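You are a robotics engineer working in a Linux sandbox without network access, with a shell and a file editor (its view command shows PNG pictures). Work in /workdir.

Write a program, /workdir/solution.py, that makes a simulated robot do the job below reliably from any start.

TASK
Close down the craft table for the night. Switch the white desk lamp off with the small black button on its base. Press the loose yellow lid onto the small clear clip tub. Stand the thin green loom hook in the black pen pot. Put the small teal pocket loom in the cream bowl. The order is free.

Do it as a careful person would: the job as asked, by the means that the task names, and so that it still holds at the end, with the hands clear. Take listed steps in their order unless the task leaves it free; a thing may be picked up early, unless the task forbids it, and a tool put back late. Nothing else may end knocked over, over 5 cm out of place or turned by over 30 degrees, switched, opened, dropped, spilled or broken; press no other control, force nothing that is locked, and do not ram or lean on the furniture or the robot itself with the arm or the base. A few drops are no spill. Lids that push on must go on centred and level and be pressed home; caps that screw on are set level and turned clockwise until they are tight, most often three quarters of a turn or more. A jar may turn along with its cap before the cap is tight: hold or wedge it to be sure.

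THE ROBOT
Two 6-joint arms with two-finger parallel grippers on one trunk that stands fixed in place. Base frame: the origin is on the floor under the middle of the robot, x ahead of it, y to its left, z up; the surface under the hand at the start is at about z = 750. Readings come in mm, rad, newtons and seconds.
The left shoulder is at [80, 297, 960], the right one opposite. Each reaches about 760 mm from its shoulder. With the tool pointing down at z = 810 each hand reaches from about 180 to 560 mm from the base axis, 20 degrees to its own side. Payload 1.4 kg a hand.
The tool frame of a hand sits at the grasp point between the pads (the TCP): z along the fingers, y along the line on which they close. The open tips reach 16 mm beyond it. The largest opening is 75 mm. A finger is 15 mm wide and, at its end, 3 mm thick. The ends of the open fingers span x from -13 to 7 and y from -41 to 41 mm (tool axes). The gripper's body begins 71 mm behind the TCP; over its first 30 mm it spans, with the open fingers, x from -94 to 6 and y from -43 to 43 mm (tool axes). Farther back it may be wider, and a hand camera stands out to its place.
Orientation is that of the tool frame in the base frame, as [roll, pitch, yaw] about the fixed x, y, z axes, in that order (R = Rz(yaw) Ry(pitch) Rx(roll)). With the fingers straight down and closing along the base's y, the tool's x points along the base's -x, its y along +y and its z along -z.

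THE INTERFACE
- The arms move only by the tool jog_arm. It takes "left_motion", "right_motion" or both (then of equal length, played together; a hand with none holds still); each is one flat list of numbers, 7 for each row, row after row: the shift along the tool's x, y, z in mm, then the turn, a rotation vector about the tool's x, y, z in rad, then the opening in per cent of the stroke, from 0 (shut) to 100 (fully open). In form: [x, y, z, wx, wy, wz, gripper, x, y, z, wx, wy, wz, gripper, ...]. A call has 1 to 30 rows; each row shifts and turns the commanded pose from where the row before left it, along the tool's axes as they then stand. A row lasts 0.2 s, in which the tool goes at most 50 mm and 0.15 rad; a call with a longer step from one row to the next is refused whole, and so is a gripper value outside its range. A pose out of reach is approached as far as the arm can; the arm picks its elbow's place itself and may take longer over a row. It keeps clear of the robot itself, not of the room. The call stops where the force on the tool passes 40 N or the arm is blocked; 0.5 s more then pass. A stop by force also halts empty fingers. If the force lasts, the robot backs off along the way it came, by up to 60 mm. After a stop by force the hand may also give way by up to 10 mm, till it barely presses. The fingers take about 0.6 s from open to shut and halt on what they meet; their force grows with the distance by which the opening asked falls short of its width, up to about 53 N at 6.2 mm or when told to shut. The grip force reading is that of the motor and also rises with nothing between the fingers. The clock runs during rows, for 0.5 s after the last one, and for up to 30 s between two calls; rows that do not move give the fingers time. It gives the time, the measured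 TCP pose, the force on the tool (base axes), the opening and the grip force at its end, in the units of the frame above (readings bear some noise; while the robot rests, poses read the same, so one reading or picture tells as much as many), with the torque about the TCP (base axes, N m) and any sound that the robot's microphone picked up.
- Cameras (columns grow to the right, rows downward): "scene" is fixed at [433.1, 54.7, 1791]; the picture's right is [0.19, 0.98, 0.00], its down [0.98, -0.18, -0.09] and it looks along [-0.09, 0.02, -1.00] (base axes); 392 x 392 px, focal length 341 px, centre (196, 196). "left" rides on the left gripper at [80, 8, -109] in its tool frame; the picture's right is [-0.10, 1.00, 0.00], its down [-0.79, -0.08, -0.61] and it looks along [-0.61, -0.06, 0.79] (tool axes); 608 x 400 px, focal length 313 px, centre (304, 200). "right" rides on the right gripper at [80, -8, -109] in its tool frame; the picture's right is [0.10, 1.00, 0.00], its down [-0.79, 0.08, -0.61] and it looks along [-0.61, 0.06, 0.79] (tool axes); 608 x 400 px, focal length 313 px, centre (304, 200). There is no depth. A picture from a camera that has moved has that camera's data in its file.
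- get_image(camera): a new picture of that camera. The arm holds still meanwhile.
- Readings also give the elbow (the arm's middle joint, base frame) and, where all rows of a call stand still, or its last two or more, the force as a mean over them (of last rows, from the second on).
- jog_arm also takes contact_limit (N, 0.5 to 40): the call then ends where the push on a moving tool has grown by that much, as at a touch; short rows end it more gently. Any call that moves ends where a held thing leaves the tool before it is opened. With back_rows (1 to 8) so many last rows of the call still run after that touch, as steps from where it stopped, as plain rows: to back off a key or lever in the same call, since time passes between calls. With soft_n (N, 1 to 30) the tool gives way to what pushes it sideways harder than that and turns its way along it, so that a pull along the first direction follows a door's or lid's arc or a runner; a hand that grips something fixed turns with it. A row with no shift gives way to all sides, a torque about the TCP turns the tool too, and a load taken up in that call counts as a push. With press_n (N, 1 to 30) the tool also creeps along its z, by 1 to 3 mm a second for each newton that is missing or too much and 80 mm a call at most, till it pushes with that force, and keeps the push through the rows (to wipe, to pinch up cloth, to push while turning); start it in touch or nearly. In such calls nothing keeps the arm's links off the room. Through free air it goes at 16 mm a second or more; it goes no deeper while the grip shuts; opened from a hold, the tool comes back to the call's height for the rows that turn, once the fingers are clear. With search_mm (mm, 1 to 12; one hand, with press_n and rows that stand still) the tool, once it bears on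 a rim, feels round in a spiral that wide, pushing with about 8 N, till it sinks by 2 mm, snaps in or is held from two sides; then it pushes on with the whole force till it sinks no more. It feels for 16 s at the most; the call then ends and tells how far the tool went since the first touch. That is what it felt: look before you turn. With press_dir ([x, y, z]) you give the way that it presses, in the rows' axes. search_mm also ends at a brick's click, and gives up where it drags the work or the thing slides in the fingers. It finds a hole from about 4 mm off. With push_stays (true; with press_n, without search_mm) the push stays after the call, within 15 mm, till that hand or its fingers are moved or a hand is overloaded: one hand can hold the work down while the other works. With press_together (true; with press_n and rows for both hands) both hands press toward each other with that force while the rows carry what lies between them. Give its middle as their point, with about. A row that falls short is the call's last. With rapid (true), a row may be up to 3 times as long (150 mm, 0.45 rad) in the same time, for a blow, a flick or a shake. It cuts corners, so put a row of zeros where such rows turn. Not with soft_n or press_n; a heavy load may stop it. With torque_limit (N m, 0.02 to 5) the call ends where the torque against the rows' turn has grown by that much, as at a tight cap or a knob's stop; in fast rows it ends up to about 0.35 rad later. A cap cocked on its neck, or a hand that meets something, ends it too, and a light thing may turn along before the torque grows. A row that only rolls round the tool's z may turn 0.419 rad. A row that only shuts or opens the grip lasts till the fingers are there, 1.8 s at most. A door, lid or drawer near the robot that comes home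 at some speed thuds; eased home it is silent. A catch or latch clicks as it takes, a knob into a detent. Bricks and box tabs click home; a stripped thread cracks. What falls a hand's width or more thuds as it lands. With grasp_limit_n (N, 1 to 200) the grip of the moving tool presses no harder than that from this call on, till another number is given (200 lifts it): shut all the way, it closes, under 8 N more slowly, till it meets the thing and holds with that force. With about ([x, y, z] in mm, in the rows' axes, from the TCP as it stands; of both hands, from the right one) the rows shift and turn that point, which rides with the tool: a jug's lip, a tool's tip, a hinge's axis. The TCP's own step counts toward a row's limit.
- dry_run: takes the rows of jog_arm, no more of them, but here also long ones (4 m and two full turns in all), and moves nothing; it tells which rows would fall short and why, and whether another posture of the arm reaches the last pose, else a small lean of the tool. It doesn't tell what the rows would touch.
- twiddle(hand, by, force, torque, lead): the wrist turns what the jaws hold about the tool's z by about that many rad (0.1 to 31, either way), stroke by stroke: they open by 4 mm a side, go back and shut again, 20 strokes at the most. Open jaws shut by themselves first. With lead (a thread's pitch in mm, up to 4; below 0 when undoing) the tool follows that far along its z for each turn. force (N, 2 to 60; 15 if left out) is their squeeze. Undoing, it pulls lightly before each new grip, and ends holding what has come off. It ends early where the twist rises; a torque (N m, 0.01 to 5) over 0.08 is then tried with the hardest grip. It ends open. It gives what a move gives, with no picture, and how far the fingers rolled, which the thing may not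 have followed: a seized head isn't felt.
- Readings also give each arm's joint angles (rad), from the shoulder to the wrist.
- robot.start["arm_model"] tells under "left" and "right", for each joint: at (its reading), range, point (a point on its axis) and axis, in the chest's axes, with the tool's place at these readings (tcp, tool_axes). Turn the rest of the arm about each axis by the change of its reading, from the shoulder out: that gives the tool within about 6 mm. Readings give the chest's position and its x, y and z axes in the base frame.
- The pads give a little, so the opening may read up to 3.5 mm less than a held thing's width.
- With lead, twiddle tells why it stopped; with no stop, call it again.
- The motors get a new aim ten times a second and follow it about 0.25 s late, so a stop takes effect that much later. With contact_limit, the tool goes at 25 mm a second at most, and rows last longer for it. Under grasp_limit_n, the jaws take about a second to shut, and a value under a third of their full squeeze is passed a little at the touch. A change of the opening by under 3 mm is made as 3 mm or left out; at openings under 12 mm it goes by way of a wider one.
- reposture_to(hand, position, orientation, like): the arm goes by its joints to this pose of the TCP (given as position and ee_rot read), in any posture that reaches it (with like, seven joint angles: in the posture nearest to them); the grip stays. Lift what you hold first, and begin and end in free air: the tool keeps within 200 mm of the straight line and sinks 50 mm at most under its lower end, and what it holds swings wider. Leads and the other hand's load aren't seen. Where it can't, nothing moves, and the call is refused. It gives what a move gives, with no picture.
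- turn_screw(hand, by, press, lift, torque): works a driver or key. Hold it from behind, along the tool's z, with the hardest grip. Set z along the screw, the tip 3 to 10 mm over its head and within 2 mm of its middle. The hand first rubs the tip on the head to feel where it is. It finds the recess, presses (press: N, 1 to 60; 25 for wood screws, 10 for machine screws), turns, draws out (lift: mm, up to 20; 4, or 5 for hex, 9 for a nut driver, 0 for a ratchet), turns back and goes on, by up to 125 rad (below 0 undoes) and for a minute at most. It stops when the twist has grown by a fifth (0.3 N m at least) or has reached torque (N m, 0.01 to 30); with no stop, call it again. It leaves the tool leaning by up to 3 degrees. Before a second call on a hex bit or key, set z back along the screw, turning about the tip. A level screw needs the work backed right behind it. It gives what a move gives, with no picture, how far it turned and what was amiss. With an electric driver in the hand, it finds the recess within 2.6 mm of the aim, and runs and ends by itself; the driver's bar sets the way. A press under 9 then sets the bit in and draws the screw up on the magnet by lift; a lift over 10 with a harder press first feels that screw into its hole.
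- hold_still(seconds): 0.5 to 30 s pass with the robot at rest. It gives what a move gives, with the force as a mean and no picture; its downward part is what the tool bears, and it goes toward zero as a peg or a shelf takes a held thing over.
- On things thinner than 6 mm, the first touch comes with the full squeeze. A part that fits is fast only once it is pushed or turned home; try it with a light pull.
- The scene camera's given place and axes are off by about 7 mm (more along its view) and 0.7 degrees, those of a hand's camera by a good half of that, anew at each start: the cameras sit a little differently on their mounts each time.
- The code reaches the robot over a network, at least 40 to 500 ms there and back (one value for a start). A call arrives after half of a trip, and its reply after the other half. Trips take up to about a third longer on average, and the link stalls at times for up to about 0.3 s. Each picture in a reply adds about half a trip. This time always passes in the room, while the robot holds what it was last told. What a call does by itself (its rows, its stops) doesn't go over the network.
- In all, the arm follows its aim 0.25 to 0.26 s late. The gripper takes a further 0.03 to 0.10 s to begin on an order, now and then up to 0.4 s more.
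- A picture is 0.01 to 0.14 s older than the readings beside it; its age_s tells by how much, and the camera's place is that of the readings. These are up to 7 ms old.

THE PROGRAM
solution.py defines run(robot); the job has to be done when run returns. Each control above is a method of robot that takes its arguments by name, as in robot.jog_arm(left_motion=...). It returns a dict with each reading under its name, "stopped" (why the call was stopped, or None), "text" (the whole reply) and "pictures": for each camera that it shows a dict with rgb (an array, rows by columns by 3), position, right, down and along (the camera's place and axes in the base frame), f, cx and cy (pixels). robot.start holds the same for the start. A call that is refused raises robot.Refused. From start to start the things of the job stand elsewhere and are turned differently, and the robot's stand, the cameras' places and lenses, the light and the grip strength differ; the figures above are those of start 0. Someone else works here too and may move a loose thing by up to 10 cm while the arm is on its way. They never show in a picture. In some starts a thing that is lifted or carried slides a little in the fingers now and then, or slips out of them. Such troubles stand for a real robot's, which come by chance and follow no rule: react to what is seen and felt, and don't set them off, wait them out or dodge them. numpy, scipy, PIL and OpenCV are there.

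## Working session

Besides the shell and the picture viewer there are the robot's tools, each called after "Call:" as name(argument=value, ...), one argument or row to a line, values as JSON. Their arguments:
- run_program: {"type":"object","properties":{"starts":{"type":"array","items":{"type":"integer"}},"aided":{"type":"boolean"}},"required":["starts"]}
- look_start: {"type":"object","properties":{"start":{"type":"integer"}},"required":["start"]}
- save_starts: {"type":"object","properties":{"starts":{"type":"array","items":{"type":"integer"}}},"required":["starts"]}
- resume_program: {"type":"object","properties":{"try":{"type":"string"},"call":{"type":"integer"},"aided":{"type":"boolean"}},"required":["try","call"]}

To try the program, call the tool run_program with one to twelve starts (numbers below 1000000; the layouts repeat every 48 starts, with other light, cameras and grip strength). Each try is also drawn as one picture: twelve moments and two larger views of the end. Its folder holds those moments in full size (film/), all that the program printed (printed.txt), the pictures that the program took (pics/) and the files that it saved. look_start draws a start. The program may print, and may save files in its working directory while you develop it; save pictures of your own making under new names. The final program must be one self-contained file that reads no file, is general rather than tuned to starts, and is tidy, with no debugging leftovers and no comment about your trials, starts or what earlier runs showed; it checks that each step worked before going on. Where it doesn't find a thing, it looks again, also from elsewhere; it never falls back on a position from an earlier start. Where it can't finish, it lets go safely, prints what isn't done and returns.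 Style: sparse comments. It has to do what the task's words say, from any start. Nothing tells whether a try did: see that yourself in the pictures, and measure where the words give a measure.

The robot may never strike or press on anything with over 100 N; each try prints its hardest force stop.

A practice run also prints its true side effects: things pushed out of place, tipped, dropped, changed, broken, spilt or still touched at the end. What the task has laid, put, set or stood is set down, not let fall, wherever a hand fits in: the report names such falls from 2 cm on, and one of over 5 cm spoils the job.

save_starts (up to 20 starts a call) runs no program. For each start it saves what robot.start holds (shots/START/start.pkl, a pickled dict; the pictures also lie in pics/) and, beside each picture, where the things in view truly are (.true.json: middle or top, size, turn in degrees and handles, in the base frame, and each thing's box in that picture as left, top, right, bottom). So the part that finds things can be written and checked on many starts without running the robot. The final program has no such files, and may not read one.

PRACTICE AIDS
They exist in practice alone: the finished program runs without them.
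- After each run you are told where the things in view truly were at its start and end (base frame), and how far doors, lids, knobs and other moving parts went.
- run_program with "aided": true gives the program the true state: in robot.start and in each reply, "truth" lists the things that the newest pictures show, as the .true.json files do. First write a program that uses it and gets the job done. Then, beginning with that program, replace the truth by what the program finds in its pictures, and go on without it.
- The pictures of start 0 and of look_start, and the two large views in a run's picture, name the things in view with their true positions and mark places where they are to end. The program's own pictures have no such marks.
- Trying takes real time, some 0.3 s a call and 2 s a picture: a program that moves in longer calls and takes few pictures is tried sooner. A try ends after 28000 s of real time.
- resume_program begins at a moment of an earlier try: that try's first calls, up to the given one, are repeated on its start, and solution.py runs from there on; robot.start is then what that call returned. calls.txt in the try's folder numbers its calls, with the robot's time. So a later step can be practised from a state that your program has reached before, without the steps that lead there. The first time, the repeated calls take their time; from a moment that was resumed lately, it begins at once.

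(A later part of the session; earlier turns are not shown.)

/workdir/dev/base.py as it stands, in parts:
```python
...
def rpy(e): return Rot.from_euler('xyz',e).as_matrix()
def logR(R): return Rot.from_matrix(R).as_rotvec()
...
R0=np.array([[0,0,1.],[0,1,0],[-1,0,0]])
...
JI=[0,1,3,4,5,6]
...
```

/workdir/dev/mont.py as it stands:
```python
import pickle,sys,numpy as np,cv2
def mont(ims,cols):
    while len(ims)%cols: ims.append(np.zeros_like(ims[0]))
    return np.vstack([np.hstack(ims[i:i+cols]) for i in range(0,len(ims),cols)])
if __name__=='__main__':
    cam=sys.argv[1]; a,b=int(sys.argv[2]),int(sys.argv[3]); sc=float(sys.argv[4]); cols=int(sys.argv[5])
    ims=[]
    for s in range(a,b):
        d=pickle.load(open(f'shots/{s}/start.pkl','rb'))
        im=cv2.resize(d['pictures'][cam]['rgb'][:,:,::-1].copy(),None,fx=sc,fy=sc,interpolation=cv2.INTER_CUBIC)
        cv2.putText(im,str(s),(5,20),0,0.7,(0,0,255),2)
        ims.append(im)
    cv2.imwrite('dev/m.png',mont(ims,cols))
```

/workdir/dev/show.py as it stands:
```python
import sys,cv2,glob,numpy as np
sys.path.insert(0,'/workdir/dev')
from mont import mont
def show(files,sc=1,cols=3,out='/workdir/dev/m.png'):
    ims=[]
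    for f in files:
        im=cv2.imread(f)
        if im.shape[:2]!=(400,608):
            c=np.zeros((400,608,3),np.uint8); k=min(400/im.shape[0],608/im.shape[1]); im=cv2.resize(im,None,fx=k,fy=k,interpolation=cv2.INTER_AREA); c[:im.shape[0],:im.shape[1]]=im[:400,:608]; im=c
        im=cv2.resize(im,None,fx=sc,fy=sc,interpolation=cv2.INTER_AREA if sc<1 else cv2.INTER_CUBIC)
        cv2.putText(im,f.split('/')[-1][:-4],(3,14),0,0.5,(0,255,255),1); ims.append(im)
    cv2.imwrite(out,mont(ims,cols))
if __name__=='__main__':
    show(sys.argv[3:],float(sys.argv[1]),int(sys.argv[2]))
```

Call:
run_program(
  starts=[0,23,12],
  aided=true,
)

```text
start 0: the program ran to its end; ended at 82 s after 68 calls; force stops 0; side effects: none; picture: runs/004_start0/film.png
truly, at the start (base frame, mm): desk lamp switch middle [720.0, 183.0, 772.0], slid to -0.0 (shut 0.0, open 2.0); clip tub middle [405.0, 211.0, 765.0], turned 87.0 degrees; spare loom hook middle [296.0, 222.0, 753.0], turned 163.0 degrees; pen pot top [231.0, 38.0, 754.0], turned -31.0 degrees; pocket loom middle [393.0, 111.0, 761.0], turned -169.0 degrees; sorting bowl top [374.0, -54.0, 757.0], turned 108.0 degrees; pencil middle [203.0, 22.0, 839.0], turned 31.0 degrees; pencil middle [259.0, 54.0, 839.0], turned -150.0 degrees; pen middle [232.0, 9.0, 825.0], turned 89.0 degrees; pen middle [255.0, 23.0, 825.0], turned 151.0 degrees; pen middle [232.0, 66.0, 825.0], turned -95.0 degrees; marker pen middle [218.0, 48.0, 821.0], turned 75.0 degrees; pen pot middle [231.0, 38.0, 799.0], turned -31.0 degrees; sorting bowl middle [374.0, -54.0, 769.0], turned 108.0 degrees; lid middle [540.0, 250.0, 755.0], turned -90.0 degrees
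truly, at the end (base frame, mm): clip tub middle [405.0, 211.0, 765.0], turned 87.0 degrees; spare loom hook middle [296.0, 222.0, 753.0], turned 163.0 degrees; pen pot top [231.0, 38.0, 754.0], turned -31.0 degrees; pocket loom middle [393.0, 111.0, 761.0], turned -169.0 degrees; sorting bowl top [374.0, -54.0, 757.0], turned 108.0 degrees; sorting bowl middle [374.0, -54.0, 769.0], turned 108.0 degrees; loom hook middle [538.0, -342.0, 753.0], turned 48.0 degrees; pen middle [232.0, 9.0, 825.0], turned 89.0 degrees; pen middle [232.0, 66.0, 825.0], turned -95.0 degrees; pencil middle [203.0, 22.0, 839.0], turned 31.0 degrees; peg loom middle [660.0, -183.0, 761.0], turned 81.0 degrees; lid middle [540.0, 250.0, 755.0], turned -90.0 degrees; unfinished fishtail bracelet middle [634.0, -321.0, 754.0]; marker pen middle [218.0, 48.0, 821.0], turned 75.0 degrees; pen pot middle [231.0, 38.0, 799.0], turned -31.0 degrees; loose pink loom band middle [557.0, -477.0, 751.0]
truly, parts that move: desk lamp switch slides from 0 (shut) to 2 (open) mm: -0 at the start, -0 to -0 on the way, -0 at the end
err [-0.9 -0.5 -5. ] [-0.2  1.1  0.5] F [5.2, -0.8, 0.6] op 75.0 None []
left t=28.9 go [600. 180. 860.] err [-2.3  1.6  2.6] [-0.2  0.4  0.2] F [-6.7, 1.6, -0.3] op 75.0 None []
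left t=30.8 go [620. 150. 860.] err [-0.8  2.2 -3.9] [0.  0.6 0.7] F [4.9, -0.6, -0.7] op 75.0 None []
left t=33.5 go [460. 200. 830.] err [-0.1 -1.7  1.6] [-0.5 -0.5  0.1] F [-4.5, 0.9, -0.4] op 75.0 None []
left t=35.7 go [340. 250. 850.] err [-2.  -0.8  0.1] [-0.1  0.5 -0.6] F [4.1, -1.0, -0.7] op 75.0 None []
left t=38.1 go [340. 250. 850.] err [0.1 0.2 0.3] [-0.2  0.7 -0.1] F [2.4, -0.2, -0.7] op 75.0 None []
left t=40.8 go [340. 250. 850.] err [-1.5  0.   2.7] [ 0.2 -0.6 -0.1] F [-3.9, 0.7, -0.1] op 75.0 None []
left t=43.0 go [330. 250. 970.] err [ 0.9  1.  -2.4] [-0.1  0.6  0. ] F [0.8, -0.2, 0.3] op 75.0 None []
left t=45.4 go [400. 100. 980.] err [-1.   1.1  1.7] [-0.2 -0.2  0.5] F [-4.9, 2.4, -1.7] op 75.0 None []
left t=47.3 go [440.  30. 950.] err [-0.3  2.9  3.4] [-0.4 -0.3 -0.3] F [-5.2, 3.4, -2.3] op 75.0 None []
left t=49.9 go [400. 250. 970.] err [ 2.6 -0.9 -2.2] [-0.1  0.1 -0.3] F [5.2, -0.4, 1.1] op 75.0 None []
left t=52.1 go [300. 350. 970.] err [-0.3 -1.1 -0.6] [0.2 0.5 0. ] F [2.3, -0.1, 0.7] op 75.0 None []
right t=55.2 go [ 400. -200.  970.] err [-1.4 -1.9  2.6] [-0.3 -0.3  0.1] F [-4.9, -2.6, -2.0] op 75.0 None []
right t=57.6 go [400. -50. 970.] err [-0.1  1.9  2.9] [ 0.1 -0.  -0.1] F [-9.0, -8.1, -4.8] op 75.0 None []
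right t=59.4 go [450.   0. 950.] err [2.4 1.8 7.9] [ 0.4 -0.6  0.2] F [3.8, 2.3, 3.5] op 75.0 None []
right t=61.1 go [480.  60. 920.] err [-0.6  0.6  2.4] [ 0.1  0.1 -0.3] F [-0.2, -0.9, -0.6] op 75.0 None []
right t=63.1 go [450.   0. 870.] err [1.3 3.4 0.2] [ 0.2 -0.7  0.3] F [3.4, 2.8, 1.6] op 75.0 None []
right t=65.7 go [450.   0. 870.] err [-1.1  0.  -6. ] [-0.5  0.7  0.5] F [5.1, 4.2, 0.0] op 75.0 None []
right t=69.2 go [450.   0. 870.] err [-0.9 -0.6 -6.7] [-0.4  0.7 -0.3] F [3.1, 2.1, -0.1] op 75.0 None []
right t=72.0 go [420. -80. 850.] err [ 0.5 -0.9 -6.1] [-0.6  0.4  0.6] F [4.4, 3.4, -0.8] op 75.0 None []
right t=74.0 go [500. -50. 850.] err [-0.2  1.3  2. ] [ 0.1 -0.1 -0.3] F [1.2, 1.6, 1.2] op 75.0 None []
right t=76.4 go [600.  50. 870.] err [ 0.4 -1.7  4.9] [0.1 0.  0.1] F [0.6, -0.3, 1.3] op 75.0 None []
right t=79.2 go [ 500. -200.  900.] err [-1.1 -1.4 -5.2] [-0.   0.3 -0.4] F [5.9, 1.6, -1.0] op 75.0 None []
right t=81.3 go [ 400. -200.  970.] err [ 3.8 -1.5 -1.8] [-0.1 -0.   0.1] F [4.9, 0.7, 1.1] op 75.0 None []

start 23: the program ran to its end; ended at 73 s after 68 calls; force stops 0; side effects: none; picture: runs/004_start23/film.png
truly, at the start (base frame, mm): desk lamp switch middle [720.0, 133.0, 772.0], slid to -0.0 (shut 0.0, open 2.0); clip tub middle [424.0, 226.0, 765.0], turned -39.0 degrees; spare loom hook middle [234.0, 318.0, 753.0], turned 15.0 degrees; pen pot top [276.0, 93.0, 754.0], turned -23.0 degrees; pocket loom middle [389.0, 112.0, 761.0], turned 146.0 degrees; sorting bowl top [350.0, -93.0, 757.0], turned -112.0 degrees; pencil middle [251.0, 73.0, 839.0], turned 39.0 degrees; pen middle [281.0, 65.0, 825.0], turned 97.0 degrees; pen middle [302.0, 81.0, 825.0], turned 159.0 degrees; pencil middle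 [301.0, 113.0, 839.0], turned -142.0 degrees; pen middle [273.0, 121.0, 825.0], turned -87.0 degrees; marker pen middle [262.0, 101.0, 821.0], turned 84.0 degrees; pen pot middle [276.0, 93.0, 799.0], turned -23.0 degrees; sorting bowl middle [350.0, -93.0, 769.0], turned -112.0 degrees; lid middle [540.0, 200.0, 755.0], turned -90.0 degrees
truly, at the end (base frame, mm): desk lamp switch middle [719.0, 140.0, 772.0], slid to -0.0 (shut 0.0, open 2.0); clip tub middle [424.0, 226.0, 765.0], turned -39.0 degrees; spare loom hook middle [234.0, 318.0, 753.0], turned 15.0 degrees; pen pot top [276.0, 93.0, 754.0], turned -23.0 degrees; pocket loom middle [389.0, 112.0, 761.0], turned 146.0 degrees; sorting bowl top [350.0, -93.0, 757.0], turned -112.0 degrees; sorting bowl middle [350.0, -93.0, 769.0], turned -112.0 degrees; pencil middle [301.0, 113.0, 839.0], turned -142.0 degrees; pen middle [273.0, 121.0, 825.0], turned -87.0 degrees; marker pen middle [262.0, 101.0, 821.0], turned 84.0 degrees; pen middle [302.0, 81.0, 825.0], turned 159.0 degrees; pencil middle [251.0, 73.0, 839.0], turned 39.0 degrees; pen pot middle [276.0, 93.0, 799.0], turned -23.0 degrees; pen middle [281.0, 65.0, 825.0], turned 97.0 degrees; loom hook middle [538.0, -392.0, 753.0], turned 48.0 degrees; peg loom middle [660.0, -233.0, 761.0], turned 81.0 degrees
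truly, parts that move: desk lamp switch slides from 0 (shut) to 2 (open) mm: -0 at the start, -0 to -0 on the way, -0 at the end
2  0.5  0.1] F [8.4, -1.6, -0.4] op 75.0 None []
left t=26.3 go [600. 180. 860.] err [-1.9  0.6  6.1] [-0.3 -0.5 -0.1] F [-3.3, 1.7, 1.0] op 75.0 None []
left t=27.9 go [620. 150. 860.] err [-1.8  2.  -3.6] [0.1 0.5 0.2] F [3.3, 0.1, -0.1] op 75.0 None []
left t=30.5 go [460. 200. 830.] err [ 0.5 -0.2  3.9] [-0.2 -0.3  0. ] F [0.1, -0.2, 1.2] op 75.0 None []
left t=32.4 go [340. 250. 850.] err [-3.4  1.1 -1.8] [ 0.1  0.8 -0.5] F [3.5, -1.2, -0.4] op 75.0 None []
left t=34.5 go [340. 250. 850.] err [-1.6  1.  -0.5] [-0.   0.8 -0.5] F [4.4, -0.3, 0.0] op 75.0 None []
left t=37.0 go [340. 250. 850.] err [ 0.5 -0.2  2.8] [ 0.1 -0.7 -0.1] F [-4.5, -0.9, 0.5] op 75.0 None []
left t=39.0 go [330. 250. 970.] err [-0.4  0.  -1.2] [-0.2  0.5 -0.2] F [2.2, 0.5, 0.4] op 75.0 None []
left t=41.1 go [400. 100. 980.] err [-1.2  0.9  3.4] [-0.1 -0.5  0.2] F [-8.1, 5.7, -4.8] op 75.0 None []
left t=42.8 go [440.  30. 950.] err [-0.3  2.2  5.4] [-0.4 -0.4 -0.2] F [-5.9, 3.9, -2.0] op 75.0 None []
left t=45.1 go [400. 250. 970.] err [-0.1 -1.3 -2.9] [-0.2  0.3 -0.5] F [5.0, -0.1, 1.3] op 75.0 None []
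left t=47.1 go [300. 350. 970.] err [-1.2 -0.4 -1.6] [-0.1  0.5 -0.1] F [4.1, -0.4, 1.2] op 75.0 None []
right t=49.7 go [ 400. -200.  970.] err [ 0.3 -0.3  2.8] [ 0.  -0.6  0. ] F [-4.9, -1.4, -1.3] op 75.0 None []
right t=51.6 go [400. -50. 970.] err [-0.6 -1.1  3. ] [ 0.4 -0.2 -0.2] F [-5.8, -4.0, -3.2] op 75.0 None []
right t=53.2 go [450.   0. 950.] err [-0.4 -1.4  2.9] [ 0.2 -0.3  0.3] F [-3.2, -2.5, -0.6] op 75.0 None []
right t=54.7 go [480.  60. 920.] err [ 0.8 -2.   5.5] [ 0.3 -0.3 -0.6] F [-6.3, -5.5, -2.1] op 75.0 None []
right t=56.5 go [450.   0. 870.] err [ 0.3 -0.2 -7.2] [-0.3  0.1  0.5] F [4.7, 4.0, -0.8] op 75.0 None []
right t=58.8 go [450.   0. 870.] err [-1.2  0.6 -6.7] [-0.4  0.6  0.5] F [5.8, 4.0, 0.4] op 75.0 None []
right t=62.1 go [450.   0. 870.] err [-0.7 -2.5 -6.8] [-0.5  0.8 -0.8] F [-1.0, -1.0, -0.2] op 75.0 None []
right t=64.6 go [420. -80. 850.] err [-0.8 -1.5 -6.1] [-0.6  0.5  0.6] F [6.0, 3.9, -0.1] op 75.0 None []
right t=66.3 go [500. -50. 850.] err [-0.7  0.4  1.9] [-0.   0.1 -0.1] F [-3.7, -0.2, 0.1] op 75.0 None []
right t=68.4 go [600.  50. 870.] err [-0.5 -3.1  5.7] [-0.2 -0.   0.3] F [-6.1, -5.1, -1.1] op 75.0 None []
right t=71.0 go [ 500. -200.  900.] err [ -1.5   1.4 -10.9] [-0.4  1.  -0.1] F [1.1, -0.1, -1.4] op 75.0 None []
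right t=72.9 go [ 400. -200.  970.] err [ 1.9 -0.6 -3.5] [-0.4  0.6  0.2] F [4.4, 0.4, 1.0] op 75.0 None []

start 12: the program ran to its end; ended at 72 s after 68 calls; force stops 0; side effects: none; picture: runs/004_start12/film.png
truly, at the start (base frame, mm): desk lamp switch middle [720.0, 83.0, 772.0], slid to -0.0 (shut 0.0, open 2.0); clip tub middle [417.0, 111.0, 765.0], turned -38.0 degrees; spare loom hook middle [369.0, 189.0, 753.0], turned 179.0 degrees; pen pot top [291.0, 60.0, 754.0], turned 12.0 degrees; pocket loom middle [384.0, 34.0, 761.0], turned 177.0 degrees; sorting bowl top [413.0, -107.0, 757.0], turned 38.0 degrees; pencil middle [281.0, 29.0, 839.0], turned 74.0 degrees; pen middle [311.0, 39.0, 825.0], turned 132.0 degrees; marker pen middle [274.0, 59.0, 821.0], turned 118.0 degrees; pen middle [319.0, 65.0, 825.0], turned -166.0 degrees; pencil middle [301.0, 90.0, 839.0], turned -107.0 degrees; pen middle [273.0, 82.0, 825.0], turned -52.0 degrees; pen pot middle [291.0, 60.0, 799.0], turned 12.0 degrees; sorting bowl middle [413.0, -107.0, 769.0], turned 38.0 degrees; lid middle [540.0, 150.0, 755.0], turned -90.0 degrees
truly, at the end (base frame, mm): clip tub middle [417.0, 111.0, 765.0], turned -38.0 degrees; spare loom hook middle [369.0, 189.0, 753.0], turned 179.0 degrees; pen pot top [291.0, 60.0, 754.0], turned 12.0 degrees; pocket loom middle [384.0, 34.0, 761.0], turned 177.0 degrees; sorting bowl top [413.0, -107.0, 757.0], turned 38.0 degrees; sorting bowl middle [413.0, -107.0, 769.0], turned 38.0 degrees; pencil middle [281.0, 29.0, 839.0], turned 74.0 degrees; pencil middle [301.0, 90.0, 839.0], turned -107.0 degrees; pen middle [311.0, 39.0, 825.0], turned 132.0 degrees; pen middle [273.0, 82.0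, 825.0], turned -52.0 degrees; marker pen middle [274.0, 59.0, 821.0], turned 118.0 degrees; C-clip middle [419.0, 124.0, 755.0], turned 29.0 degrees; pen pot middle [291.0, 60.0, 799.0], turned 12.0 degrees; peg loom middle [660.0, -283.0, 761.0], turned 81.0 degrees; C-clip middle [404.0, 106.0, 755.0], turned 58.0 degrees; loom hook middle [538.0, -442.0, 753.0], turned 48.0 degrees
truly, parts that move: desk lamp switch slides from 0 (shut) to 2 (open) mm: -0 at the start, -0 to -0 on the way, -0 at the end
.1 -4.9] [-0.   0.9  0.2] F [5.4, -0.7, -0.3] op 75.1 None []
left t=26.2 go [600. 180. 860.] err [-1.7  4.   7. ] [-0.1 -0.3  0.1] F [-4.3, 2.2, 0.5] op 75.1 None []
left t=27.7 go [620. 150. 860.] err [0.5 4.6 3.1] [-0.1  0.1  0.6] F [1.2, 0.8, -0.2] op 75.1 None []
left t=30.1 go [460. 200. 830.] err [ 0.1 -0.8  1.5] [-0.3 -0.1  0.3] F [-4.4, 1.0, -0.3] op 75.1 None []
left t=32.0 go [340. 250. 850.] err [-0.4 -0.8 -2.6] [ 0.1  0.5 -0.5] F [5.4, -2.0, -0.4] op 75.1 None []
left t=34.1 go [340. 250. 850.] err [-0.3  1.3 -0.6] [-0.2  0.5 -0.3] F [4.2, -0.8, -0.4] op 75.1 None []
left t=36.6 go [340. 250. 850.] err [-0.8  0.8  1.8] [ 0.1 -0.4 -0.1] F [-3.8, 0.1, 0.5] op 75.1 None []
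left t=38.5 go [330. 250. 970.] err [-0.6  2.3 -4.1] [-0.3  0.7 -0.2] F [0.6, 1.1, -1.7] op 75.1 None []
left t=40.5 go [400. 100. 980.] err [0.2 0.1 4.5] [-0.3 -0.3  0.3] F [-4.8, 2.8, -1.5] op 75.1 None []
left t=42.2 go [440.  30. 950.] err [-1.8  1.7  5.4] [-0.1 -0.  -0. ] F [-3.8, 3.7, -2.1] op 75.1 None []
left t=44.5 go [400. 250. 970.] err [ 1.1  0.  -3.7] [ 0.   0.1 -0.4] F [-1.5, 0.6, -2.3] op 75.1 None []
left t=46.4 go [300. 350. 970.] err [0.6 1.4 0.1] [ 0.1  0.2 -0.1] F [3.0, -0.3, 1.1] op 75.1 None []
right t=49.0 go [ 400. -200.  970.] err [-2.8  0.8  4.4] [-0.  -0.3  0. ] F [-4.3, -0.8, -1.1] op 75.1 None []
right t=50.8 go [400. -50. 970.] err [ 0.2 -1.   5.4] [ 0.6 -0.4 -0.4] F [-6.0, -3.6, -3.3] op 75.1 None []
right t=52.3 go [450.   0. 950.] err [-1.4 -3.4  5.3] [0.4 0.1 0. ] F [-4.9, -4.5, -2.0] op 75.1 None []
right t=53.8 go [480.  60. 920.] err [-1.7 -1.1  4.2] [-0.1  0.1 -0.4] F [-5.1, -4.6, -0.8] op 75.1 None []
right t=55.5 go [450.   0. 870.] err [-1.9 -0.2 -6.2] [-0.4  0.6  0.4] F [-1.0, -0.1, -0.8] op 75.1 None []
right t=57.8 go [450.   0. 870.] err [-1.5 -0.1 -6.2] [-0.7  0.7  0.4] F [4.2, 2.9, 0.3] op 75.1 None []
right t=61.0 go [450.   0. 870.] err [-0.7 -1.7 -6.7] [-0.3  0.9 -0.4] F [1.7, 1.0, -0.3] op 75.1 None []
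right t=63.5 go [420. -80. 850.] err [ 0.8 -0.2 -5.6] [-0.7  0.4  0.5] F [5.3, 2.7, -0.6] op 75.1 None []
right t=65.2 go [500. -50. 850.] err [-0.7  0.2 -0.3] [-0.  -0.1 -0.1] F [4.1, 1.7, 2.4] op 75.1 None []
right t=67.2 go [600.  50. 870.] err [ 1.8 -1.1  5.3] [ 0.1 -0.   0.2] F [-2.2, -2.4, 1.9] op 75.1 None []
right t=69.7 go [ 500. -200.  900.] err [ 1.5  0.4 -7.1] [-0.1  0.6 -0.4] F [2.2, 0.2, -0.9] op 75.1 None []
right t=71.6 go [ 400. -200.  970.] err [ 4.1 -2.7 -4.4] [-0.4 -0.2  0.1] F [6.9, 0.7, 2.2] op 75.1 None []
```

```bash
cd /workdir; f=($(ls runs/004_start0/pics/*left.png)); python3 dev/show.py 1 3 ${f[2]} ${f[5]} ${f[6]} ${f[9]} ${f[12]} ${f[13]}
```

```text
(no output)
```

View /workdir/dev/m.png

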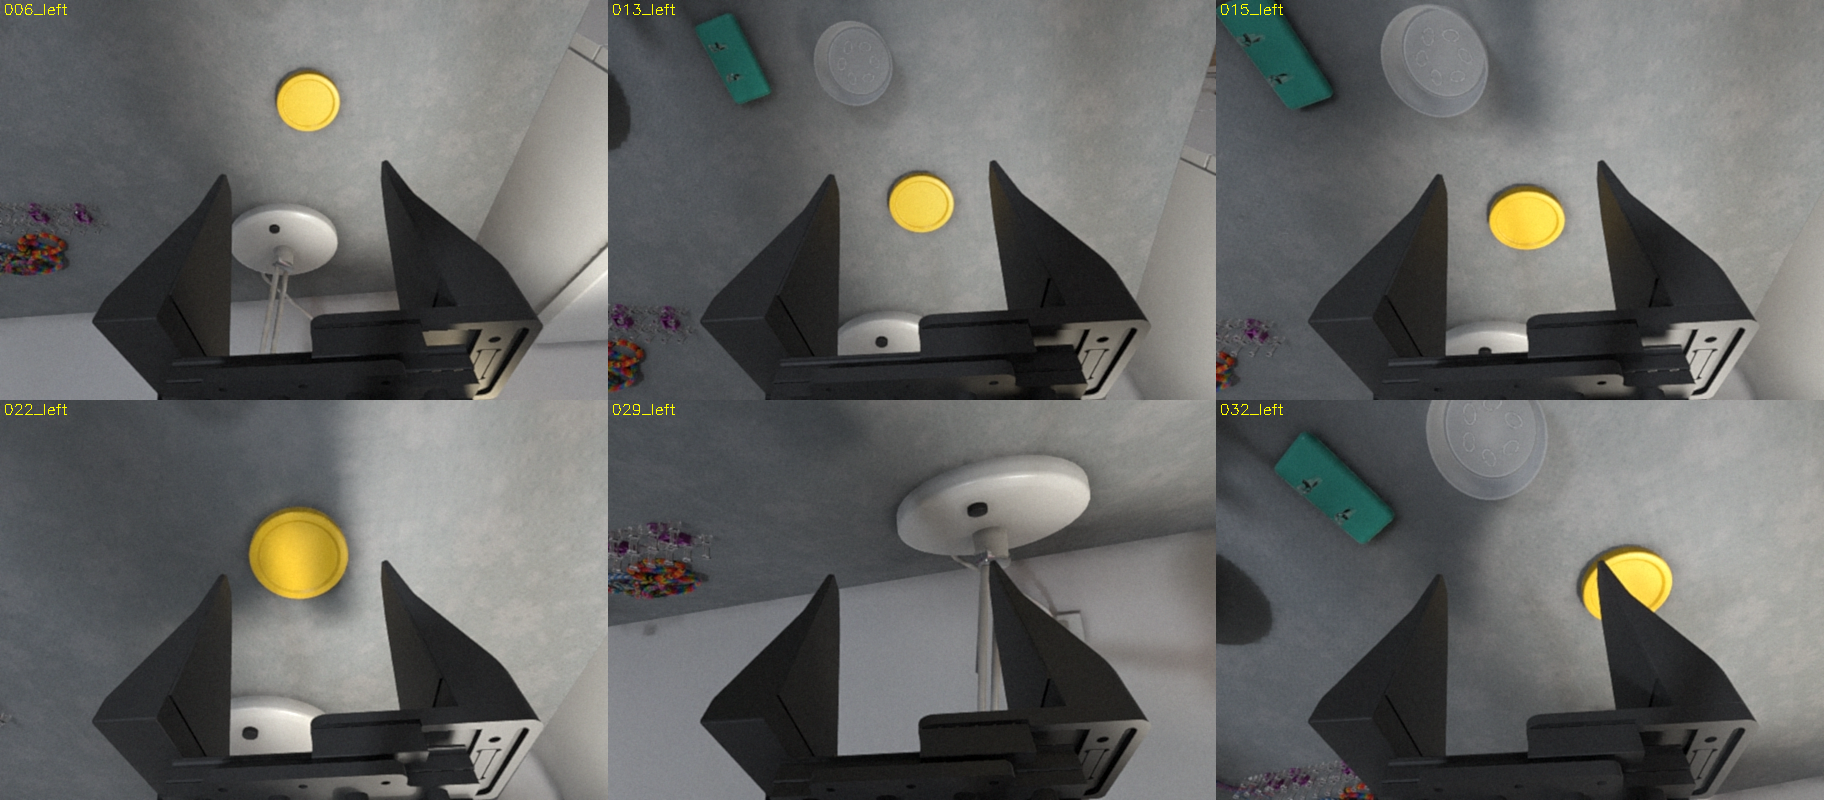

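View /workdir/runs/004_start23/film.png

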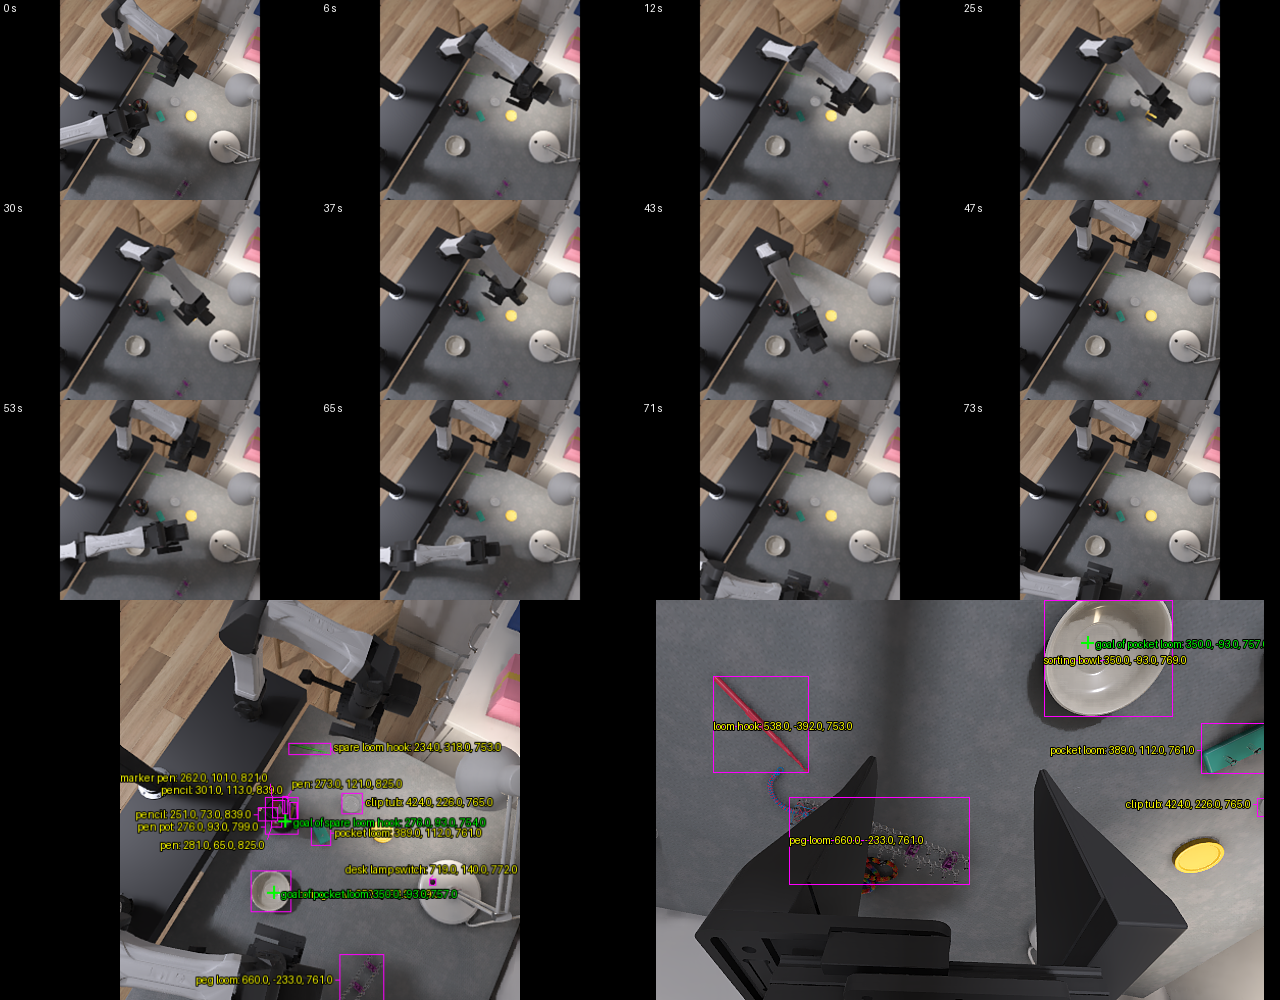

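```bash
cd /workdir; cat > dev/tex.py <<'E'
import sys; sys.path.insert(0,'/workdir/dev')
from base import *
import cv2
def cam(p): return np.array(p['position']),np.array([p['right'],p['down'],p['along']]).T
def Hmat(C,R,p,z=750):
    K=np.array([[p['f'],0,p['cx']-.5],[0,p['f'],p['cy']-.5],[0,0,1]])
    return K@R.T@np.array([[1,0,-C[0]],[0,1,-C[1]],[0,0,z-C[2]]])
def fmask(h):
    m=np.full((400,608),255,np.uint8)
    P=np.array([[80,320],[150,245],[205,150],[240,150],[245,335],[300,335],[300,300],[385,300],[370,140],[400,140],[520,255],[570,320],[530,400],[130,400]])
    if h=='right': P=P*[-1,1]+[592,0]; P=np.array([[0,325],[70,255],[205,135],[235,135],[220,305],[315,305],[315,350],[375,350],[372,150],[410,150],[575,320],[520,400],[40,400]])
    cv2.fillPoly(m,[P],0); return m
X0,Y0,S=150,-500,1.0
def ortho(p,h,C=None,R=None):
    if C is None: C,R=cam(p)
    H=Hmat(C,R,p)@np.array([[0,S,X0],[S,0,Y0],[0,0,1]])
    g=np.log(cv2.cvtColor(p['rgb'],cv2.COLOR_RGB2GRAY).astype(np.float32)+10)
    sz=(1000,700)
    o=cv2.warpPerspective(g,H,sz,flags=cv2.INTER_LINEAR|cv2.WARP_INVERSE_MAP,borderMode=cv2.BORDER_REPLICATE)
    m=cv2.warpPerspective(fmask(h),H,sz,flags=cv2.INTER_NEAREST|cv2.WARP_INVERSE_MAP)
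    yy,xx=np.mgrid[:sz[1],:sz[0]]; d=H[2,0]*xx+H[2,1]*yy+H[2,2]
    m[(d<10)|(d>450)]=0
    b=cv2.GaussianBlur(o,(0,0),1.2)-cv2.GaussianBlur(o,(0,0),6)
    return np.clip(128+b*3000,0,255).astype(np.uint8)*(m>0),m,H
if __name__=='__main__':
    L=pickle.load(open(sys.argv[1]+'/log.pkl','rb'))
    V=[r for r in L[1:] if 'h' in r]
    O=[ortho(r['pictures'][r['h']],r['h']) for r in V]
    cv2.imwrite('dev/m.png',np.hstack([O[i][0][:600,400:] for i in (0,1,5)]))
E
python3 dev/tex.py runs/004_start0
```

```text
(no output)
```

View /workdir/dev/m.png

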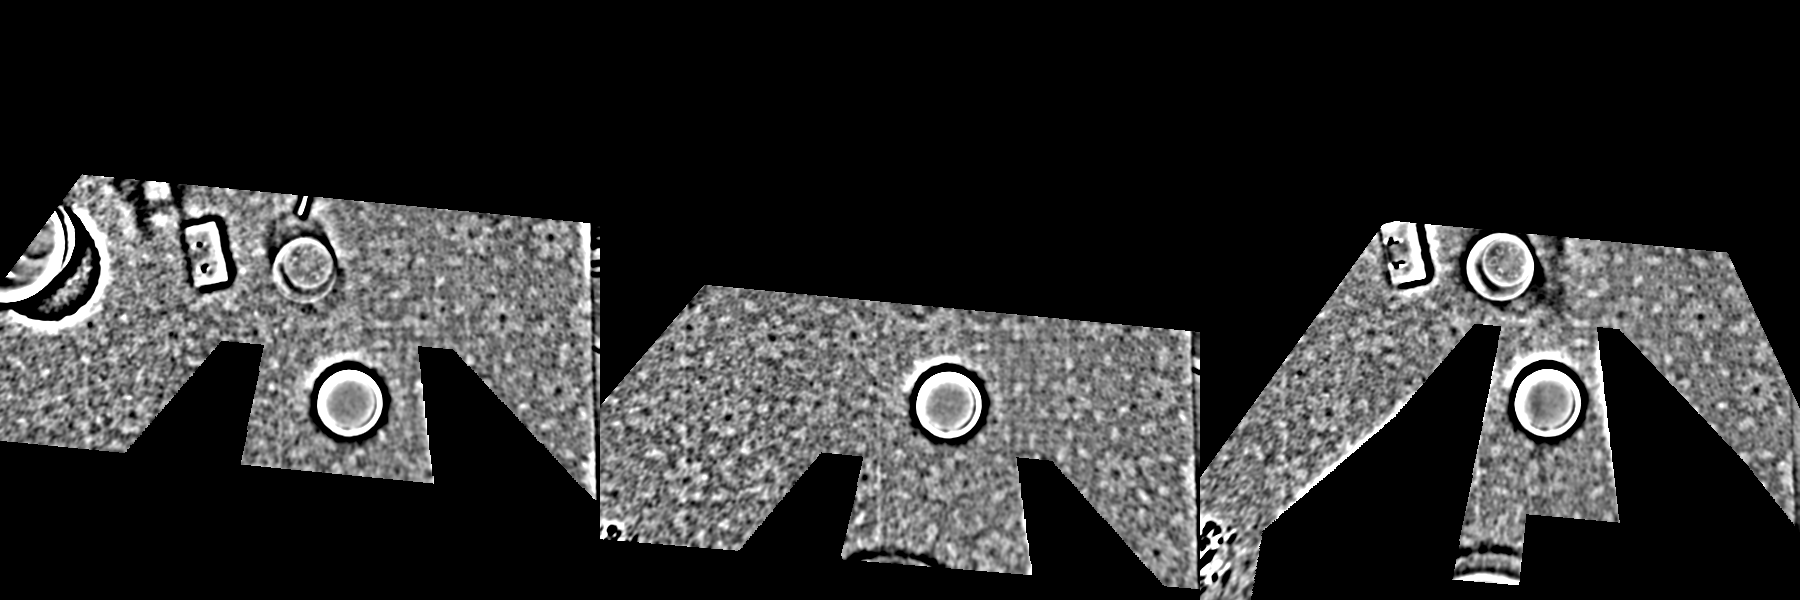

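```bash
cd /workdir; cat > dev/ba.py <<'E'
import sys; sys.path.insert(0,'/workdir/dev')
from tex import *
from scipy.optimize import least_squares
np.set_printoptions(precision=1,suppress=True,linewidth=170)
def ortho2(p,h,C,R):
    H=Hmat(C,R,p)@np.array([[0,S,X0],[S,0,Y0],[0,0,1]])
    g=np.log(cv2.cvtColor(p['rgb'],cv2.COLOR_RGB2GRAY).astype(np.float32)+10)
    sz=(1000,700)
    o=cv2.warpPerspective(g,H,sz,flags=cv2.INTER_LINEAR|cv2.WARP_INVERSE_MAP,borderMode=cv2.BORDER_REPLICATE)
    rgb=cv2.GaussianBlur(p['rgb'],(0,0),2).astype(float); sat=(rgb.max(2)-rgb.min(2))/(rgb.max(2)+10)
    m=cv2.warpPerspective(fmask(h)*(sat<np.median(sat)+0.15),H,sz,flags=cv2.INTER_NEAREST|cv2.WARP_INVERSE_MAP)
    yy,xx=np.mgrid[:sz[1],:sz[0]]; d=H[2,0]*xx+H[2,1]*yy+H[2,2]
    m[(d<10)|(d>450)]=0
    b=cv2.GaussianBlur(o,(0,0),1.2)-cv2.GaussianBlur(o,(0,0),5)
    bad=cv2.dilate((np.abs(b)>0.055).astype(np.uint8),np.ones((11,11)))
    m=(m>0)&(bad==0)
    return (b*m).astype(np.float32),m,H
def match(A,B,rad,w=20,st=24):
    a,ma,Ha=A;b,mb,Hb=B
    both=cv2.blur((ma&mb).astype(np.float32),(2*w,2*w)); out=[]
    for y in range(w+rad,a.shape[0]-w-rad,st):
        for x in range(w+rad,a.shape[1]-w-rad,st):
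            if both[y,x]<0.9: continue
            r=cv2.matchTemplate(b[y-w-rad:y+w+rad+1,x-w-rad:x+w+rad+1],a[y-w:y+w+1,x-w:x+w+1],cv2.TM_CCORR_NORMED)
            j,i=np.unravel_index(r.argmax(),r.shape)
            if r[j,i]<0.45 or min(i,j)<1 or max(i,j)>=2*rad: continue
            dx=0.5*(r[j,i-1]-r[j,i+1])/(r[j,i-1]-2*r[j,i]+r[j,i+1]);dy=0.5*(r[j-1,i]-r[j+1,i])/(r[j-1,i]-2*r[j,i]+r[j+1,i])
            u=Ha@[x,y,1];v=Hb@[x+i-rad+dx,y+j-rad+dy,1]
            out.append([*(u[:2]/u[2]),*(v[:2]/v[2]),r[j,i]])
    return np.array(out).reshape(-1,5)
def rays(uv): return np.c_[(uv-[303.5,199.5])/312.6,np.ones(len(uv))]
def solve(run):
    L=pickle.load(open(run+'/log.pkl','rb'))
    V=[r for r in L[1:] if 'h' in r]; n=len(V)
    P=[r['pictures'][r['h']] for r in V]
    C0=np.array([cam(p)[0] for p in P]);R0_=np.array([Rot.from_matrix(cam(p)[1]).as_matrix() for p in P])
    x=np.zeros(n*6)
    def poses(x):
        x=x.reshape(n,6); return C0+x[:,:3],Rot.from_rotvec(x[:,3:]/300).as_matrix()@R0_
    anc=[]
    for i,r in enumerate(V):
        for t in r['truth']:
            if 'box' in t and 'centre' in t and t['name'] in('lid','desk lamp switch','C-clip'):
                b=np.array(t['box'],float)
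                if min(b[0],b[1])<2 or b[2]>606: continue
                if fmask(r['h'])[int(b[1]):int(b[3]),int(b[0]):int(b[2])].min()==0 and t['name']!='desk lamp switch': continue
                anc.append((i,t['name'],np.array(t['centre']),b))
    an=np.linspace(0,2*np.pi,60,endpoint=False);ring=np.c_[np.cos(an),np.sin(an),0*an]
    for it,rad in enumerate((22,6)):
        C,R=poses(x)
        O=[ortho2(P[i],V[i]['h'],C[i],R[i]) for i in range(n)]
        I=[];Jx=[];M=[]
        for i in range(n):
            for j in range(i+1,n):
                m=match(O[i],O[j],rad,st=36)
                if len(m)>=5: M.append(m);I+=[i]*len(m);Jx+=[j]*len(m)
        M=np.vstack(M);I=np.array(I);Jx=np.array(Jx);ra=rays(M[:,:2]);rb=rays(M[:,2:4])
        def res(x):
            C,R=poses(x)
            def hit(I,r):
                d=np.einsum('nij,nj->ni',R[I],r);return C[I,:2]+d[:,:2]*((750-C[I,2])/d[:,2])[:,None]
            o=[(hit(I,ra)-hit(Jx,rb)).ravel()/0.7]
            for i,nm,c,b in anc:
                if nm=='lid': Q=np.vstack([ring*33+[c[0],c[1],750.3],ring*32.3+[c[0],c[1],759.3]])
                else: Q=c[None]+[0,0,0.5 if nm!='C-clip' else 0]
                q=(Q-C[i])@R[i];uv=q[:,:2]/q[:,2:]*312.6+[304,200]
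                if nm=='lid': o.append(np.r_[uv.min(0),uv.max(0)]-b)
                else: o.append((uv[0]-(b[:2]+b[2:])/2)*0.7)
            return np.concatenate(o+[x/60])
        s=least_squares(res,x,loss='soft_l1',max_nfev=15);x=s.x
        s=least_squares(res,x,loss='cauchy',max_nfev=10);x=s.x
        r=res(x);print('matches',len(M),'med',np.median(np.abs(r[:2*len(M)]))*.7,'anch',np.median(np.abs(r[2*len(M):-n*6])))
    C,R=poses(x)
    out=[]
    for i,r in enumerate(V):
        h=r['h'];m=r['move'];p=np.array(m[h+'_position']);Rt=rpy(m[h+'_ee_rot'])
        dR=R[i]@R0_[i].T; pt=C[i]+dR@(p-C0[i])
        out.append(dict(h=h,q=np.array(m[h+'_joint angles'])[JI],p=p,Rt=Rt,C0=C0[i],R0=R0_[i],C=C[i],R=R[i],n=int((I==i).sum()+(Jx==i).sum()),cmd=r['cmd']))
        print(h[0],p.round(0),out[-1]['n'],'dC',C[i]-C0[i],'dR',np.degrees(logR(dR)),'dTCP',pt-p,'| tool: dR',np.degrees(Rt.T@logR(dR)),Rt.T@(pt-p))
    pickle.dump(out,open(run+'/ba.pkl','wb'))
if __name__=='__main__': solve(sys.argv[1])
E
time python3 dev/ba.py runs/004_start0
```

```text
matches 4169 med 0.19282835095057752 anch nan
matches 6741 med 0.007583717650646804 anch nan
l [399. 248. 972.] 528 dC [  51.5  -78.1 -320. ] dR [ 0.7  0.8 -0.6] dTCP [  49.8  -77.6 -321.2] | tool: dR [-0.7  0.8  0.6] [-46.9 -76.5 321.9]
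l [478. 248. 952.] 663 dC [  -8.   -77.6 -286.9] dR [ 0.8  1.2 -0.6] dTCP [ -10.   -77.2 -289. ] | tool: dR [-0.7  1.2  0.7] [ 58.8 -75.3 283.6]
l [479. 180. 952.] 590 dC [ -16.8  -42.5 -286.5] dR [ 1.3  0.9 -0.2] dTCP [ -18.5  -40.7 -288.8] | tool: dR [-0.9  1.3  0.4] [ 55.5 -45.5 283.3]
l [470. 152. 923.] 786 dC [ -18.7   42.7 -272.7] dR [ 1.1  0.9 -0.3] dTCP [ -20.4   44.3 -273.6] | tool: dR [-1.3  0.5  0.3] [  7.   48.4 273.6]
l [452. 250. 905.] 558 dC [ -17.5  -79.1 -267. ] dR [ 0.6  0.7 -0.6] dTCP [ -19.   -78.4 -267.8] | tool: dR [-0.7  0.7  0.5] [-23.3 -77.9 267.7]
l [449. 250. 847.] 397 dC [   1.1  -79.7 -201.5] dR [ 0.7  1.  -0.4] dTCP [  -0.9  -78.8 -203. ] | tool: dR [-0.7  1.   0.4] [ -1.4 -78.5 203.1]
l [448. 252. 846.] 264 dC [ -30.7 -136.7 -199.8] dR [ 1.   0.9 -0.3] dTCP [ -32.9 -135.1 -201.6] | tool: dR [0.1 1.3 0.3] [ -83.7 -111.1  201.5]
l [449. 249. 846.] 273 dC [ -30.6   -7.8 -199.8] dR [ 0.5  1.1 -0.7] dTCP [ -31.9   -7.5 -200.2] | tool: dR [-1.2  0.1  0.7] [ 20.8  20.2 200.7]
l [522. 252. 823.] 294 dC [ -66.5  -79.7 -176.5] dR [ 0.7  1.1 -0.3] dTCP [ -68.6  -78.8 -178.1] | tool: dR [-0.7  1.1  0.3] [ 70.8 -78.  177.6]
l [539. 200. 855.] 434 dC [ -51.   -49.5 -167.5] dR [ 1.2  1.3 -0.1] dTCP [ -52.6  -48.1 -170.7] | tool: dR [-0.9  1.5  0.4] [109.4 -55.1 138.6]
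l [598. 182. 863.] 256 dC [ -97.4  -34.5 -152.7] dR [1.3 1.3 0. ] dTCP [ -98.4  -33.4 -156.2] | tool: dR [-0.9  1.5  0.6] [164.  -49.   76.9]
l [619. 152. 856.] 140 dC [-115.7  -16.6 -125. ] dR [1.5 1.3 0.2] dTCP [-116.1  -15.5 -129. ] | tool: dR [-0.9  1.6  0.7] [168.  -43.4  16.2]
l [460. 198. 832.] 331 dC [ -14.1  -56.2 -184.5] dR [ 1.   0.9 -0.5] dTCP [ -16.1  -54.9 -186.2] | tool: dR [-0.6  1.2  0.5] [ -1.6 -56.1 186.6]
l [338. 249. 850.] 263 dC [ 109.   -79.5 -203.7] dR [ 0.8  0.9 -0.7] dTCP [ 107.2  -78.8 -205. ] | tool: dR [-0.8  0.9  0.7] [-109.9  -77.4  204.2]
l [340. 250. 850.] 422 dC [ 149.4  -79.9 -152. ] dR [ 1.1  1.1 -0.1] dTCP [ 148.3  -79.1 -154.5] | tool: dR [-0.9  1.1  0.7] [-53.7 -78.4 207.5]
l [338. 250. 853.] 166 dC [  70.   -78.6 -225.4] dR [ 0.5  0.4 -0.8] dTCP [  69.   -77.9 -225.8] | tool: dR [-0.8  0.4  0.5] [-140.2  -78.7  189.6]
l [331. 251. 968.] 334 dC [ 115.8  -80.5 -317.5] dR [ 0.7  0.8 -0.4] dTCP [ 114.3  -79.7 -318.6] | tool: dR [-0.7  0.8  0.4] [-117.4  -79.3  317.6]
l [399. 101. 982.] 452 dC [  48.    12.1 -314.7] dR [ 1.7  0.6 -0.3] dTCP [  46.8   14.6 -317.3] | tool: dR [-1.   1.4  0.4] [ 26.7  38.7 317.6]
l [440.  33. 953.] 423 dC [  14.    72.2 -278.3] dR [ 2.   0.6 -0.3] dTCP [  12.8   74.8 -281.5] | tool: dR [-1.2  1.6  0.6] [106.6  69.4 262.3]
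l [403. 249. 968.] 550 dC [  47.3  -78.8 -316.9] dR [ 0.7  0.9 -0.6] dTCP [  45.5  -78.2 -318.2] | tool: dR [-0.7  0.9  0.6] [-46.2 -77.5 318.3]
l [300. 349. 969.] 360 dC [ 146.1 -161.1 -318.9] dR [ 0.2  0.9 -0.6] dTCP [ 144.4 -161.6 -320.1] | tool: dR [-0.3  0.9  0.6] [-116.4 -186.   318.3]
r [ 399. -202.  973.] 302 dC [  49.6  387.  -320.8] dR [-0.4 -3.5  0.9] dTCP [  55.9  387.5 -316. ] | tool: dR [ 1.  -3.4 -0.9] [-121.8  373.4  314.4]
r [400. -48. 973.] 459 dC [  39.4  274.4 -313.6] dR [ 0.7 -3.3  0.7] dTCP [  44.5  276.4 -308.7] | tool: dR [ 1.3 -3.1 -0.8] [-166.3  200.8  325. ]
r [452.   2. 958.] 646 dC [   2.3  235.9 -280.6] dR [ 0.6 -3.1  0.4] dTCP [   6.1  237.4 -275.1] | tool: dR [ 1.1 -2.9 -0.8] [-62.1 190.6 303.2]
r [479.  61. 922.] 559 dC [ -20.2  192.5 -229.4] dR [ 0.7 -3.   0.2] dTCP [ -17.3  193.6 -223.7] | tool: dR [ 1.1 -2.8 -0.8] [ -5.5 159.7 249.6]
r [451.   3. 870.] 497 dC [  -2.7  230.  -206. ] dR [ 0.6 -3.2  0.8] dTCP [   1.5  232.2 -200.8] | tool: dR [ 1.2 -3.  -1. ] [-96.2 189.2 221.7]
r [449.   0. 864.] 514 dC [  16.4  182.3 -204.5] dR [ 0.2 -3.4  0.8] dTCP [  21.9  184.  -198.7] | tool: dR [-0.6 -3.3 -1.1] [ 18.2 163.9 215.9]
r [449.  -1. 863.] 468 dC [ -48.3  258.7 -205.2] dR [ 0.8 -2.9  0.6] dTCP [ -44.3  260.4 -202.5] | tool: dR [ 2.5 -1.6 -0.7] [-213.2  133.   218.1]
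r [420. -81. 844.] 187 dC [  15.   294.6 -197.8] dR [ 0.3 -3.4  1.1] dTCP [  20.5  296.5 -193.6] | tool: dR [ 1.5 -3.  -1. ] [-171.   245.7  190.2]
r [500. -49. 852.] 496 dC [ -38.1  276.4 -180.3] dR [ 0.2 -3.3  0.7] dTCP [ -34.2  277.6 -175. ] | tool: dR [ 1.3 -2.9 -1. ] [-58.3 258.  197.3]
r [600.  48. 875.] 184 dC [-112.6  196.8 -140.3] dR [ 0.4 -2.8 -0.2] dTCP [-111.5  196.6 -134.2] | tool: dR [ 0.9 -2.7 -0.6] [ 93.7 225.6  96.9]
r [ 499. -201.  895.] 354 dC [ -31.1  389.1 -231.3] dR [-0.7 -3.2  0.7] dTCP [ -26.3  389.2 -226.2] | tool: dR [ 1.1 -3.  -0.9] [ -0.1 388.1 229.7]
r [ 404. -202.  968.] 332 dC [  43.9  387.2 -316.7] dR [-0.5 -3.5  0.8] dTCP [  50.   387.4 -312. ] | tool: dR [ 1.1 -3.3 -0.8] [-116.9  373.2  311.4]
numpy/_core/fromnumeric.py:3860: RuntimeWarning: Mean of empty slice.
  return _methods._mean(a, axis=axis, dtype=dtype,
numpy/_core/_methods.py:144: RuntimeWarning: invalid value encountered in scalar divide
  ret = ret.dtype.type(ret / rcount)

real	0m34.822s
user	0m44.450s
sys	0m0.954s
```

```bash
cd /workdir; ls runs/004_start0/pics | head -12; python3 - <<'E'
import pickle
L=pickle.load(open('runs/004_start0/log.pkl','rb'))
print([t for t in L[3]['truth']][:3]); print({k:v for k,v in L[3]['pictures']['left'].items() if k!='rgb'})
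print([t for t in L[0]['truth']][:3])
E
```

```text
000_left.json
000_left.png
000_right.json
000_right.png
000_scene.json
000_scene.png
003_left.json
003_left.png
006_left.json
006_left.png
008_left.json
008_left.png
[{'name': 'desk lamp switch', 'centre': [720.0, 183.0, 772.0], 'handles': [[720.0, 183.0, 775.0]], 'moves': 'slides', 'axis': [0.0, 0.0, -1.0], 'now': -0.0, 'shut_open': [0.0, 2.0]}, {'name': 'clip tub', 'centre': [405.0, 211.0, 765.0], 'size': [58.0, 58.0, 29.0], 'yaw': 87.0, 'tilt': 0, 'foot_top_z': [750.0, 779.0]}, {'name': 'spare loom hook', 'centre': [296.0, 222.0, 753.0], 'size': [128.0, 8.0, 7.0], 'yaw': 163.0, 'tilt': 0, 'foot_top_z': [750.0, 757.0]}]
{'position': array([ 388.6,  220.5, 1046.9]), 'right': array([0.4222, 0.9062, 0.0201]), 'down': array([ 0.6016, -0.2968,  0.7417]), 'along': array([ 0.6781, -0.301 , -0.6705]), 'f': 312.6, 'cx': 304.0, 'cy': 200.0, 'age_s': 0.045}
[{'name': 'desk lamp switch', 'centre': [720.0, 183.0, 772.0], 'handles': [[720.0, 183.0, 775.0]], 'moves': 'slides', 'axis': [0.0, 0.0, -1.0], 'now': -0.0, 'shut_open': [0.0, 2.0]}, {'name': 'clip tub', 'centre': [405.0, 211.0, 765.0], 'size': [58.0, 58.0, 29.0], 'yaw': 87.0, 'tilt': 0, 'foot_top_z': [750.0, 779.0]}, {'name': 'spare loom hook', 'centre': [296.0, 222.0, 753.0], 'size': [128.0, 8.0, 7.0], 'yaw': 163.0, 'tilt': 0, 'foot_top_z': [750.0, 757.0]}]
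```

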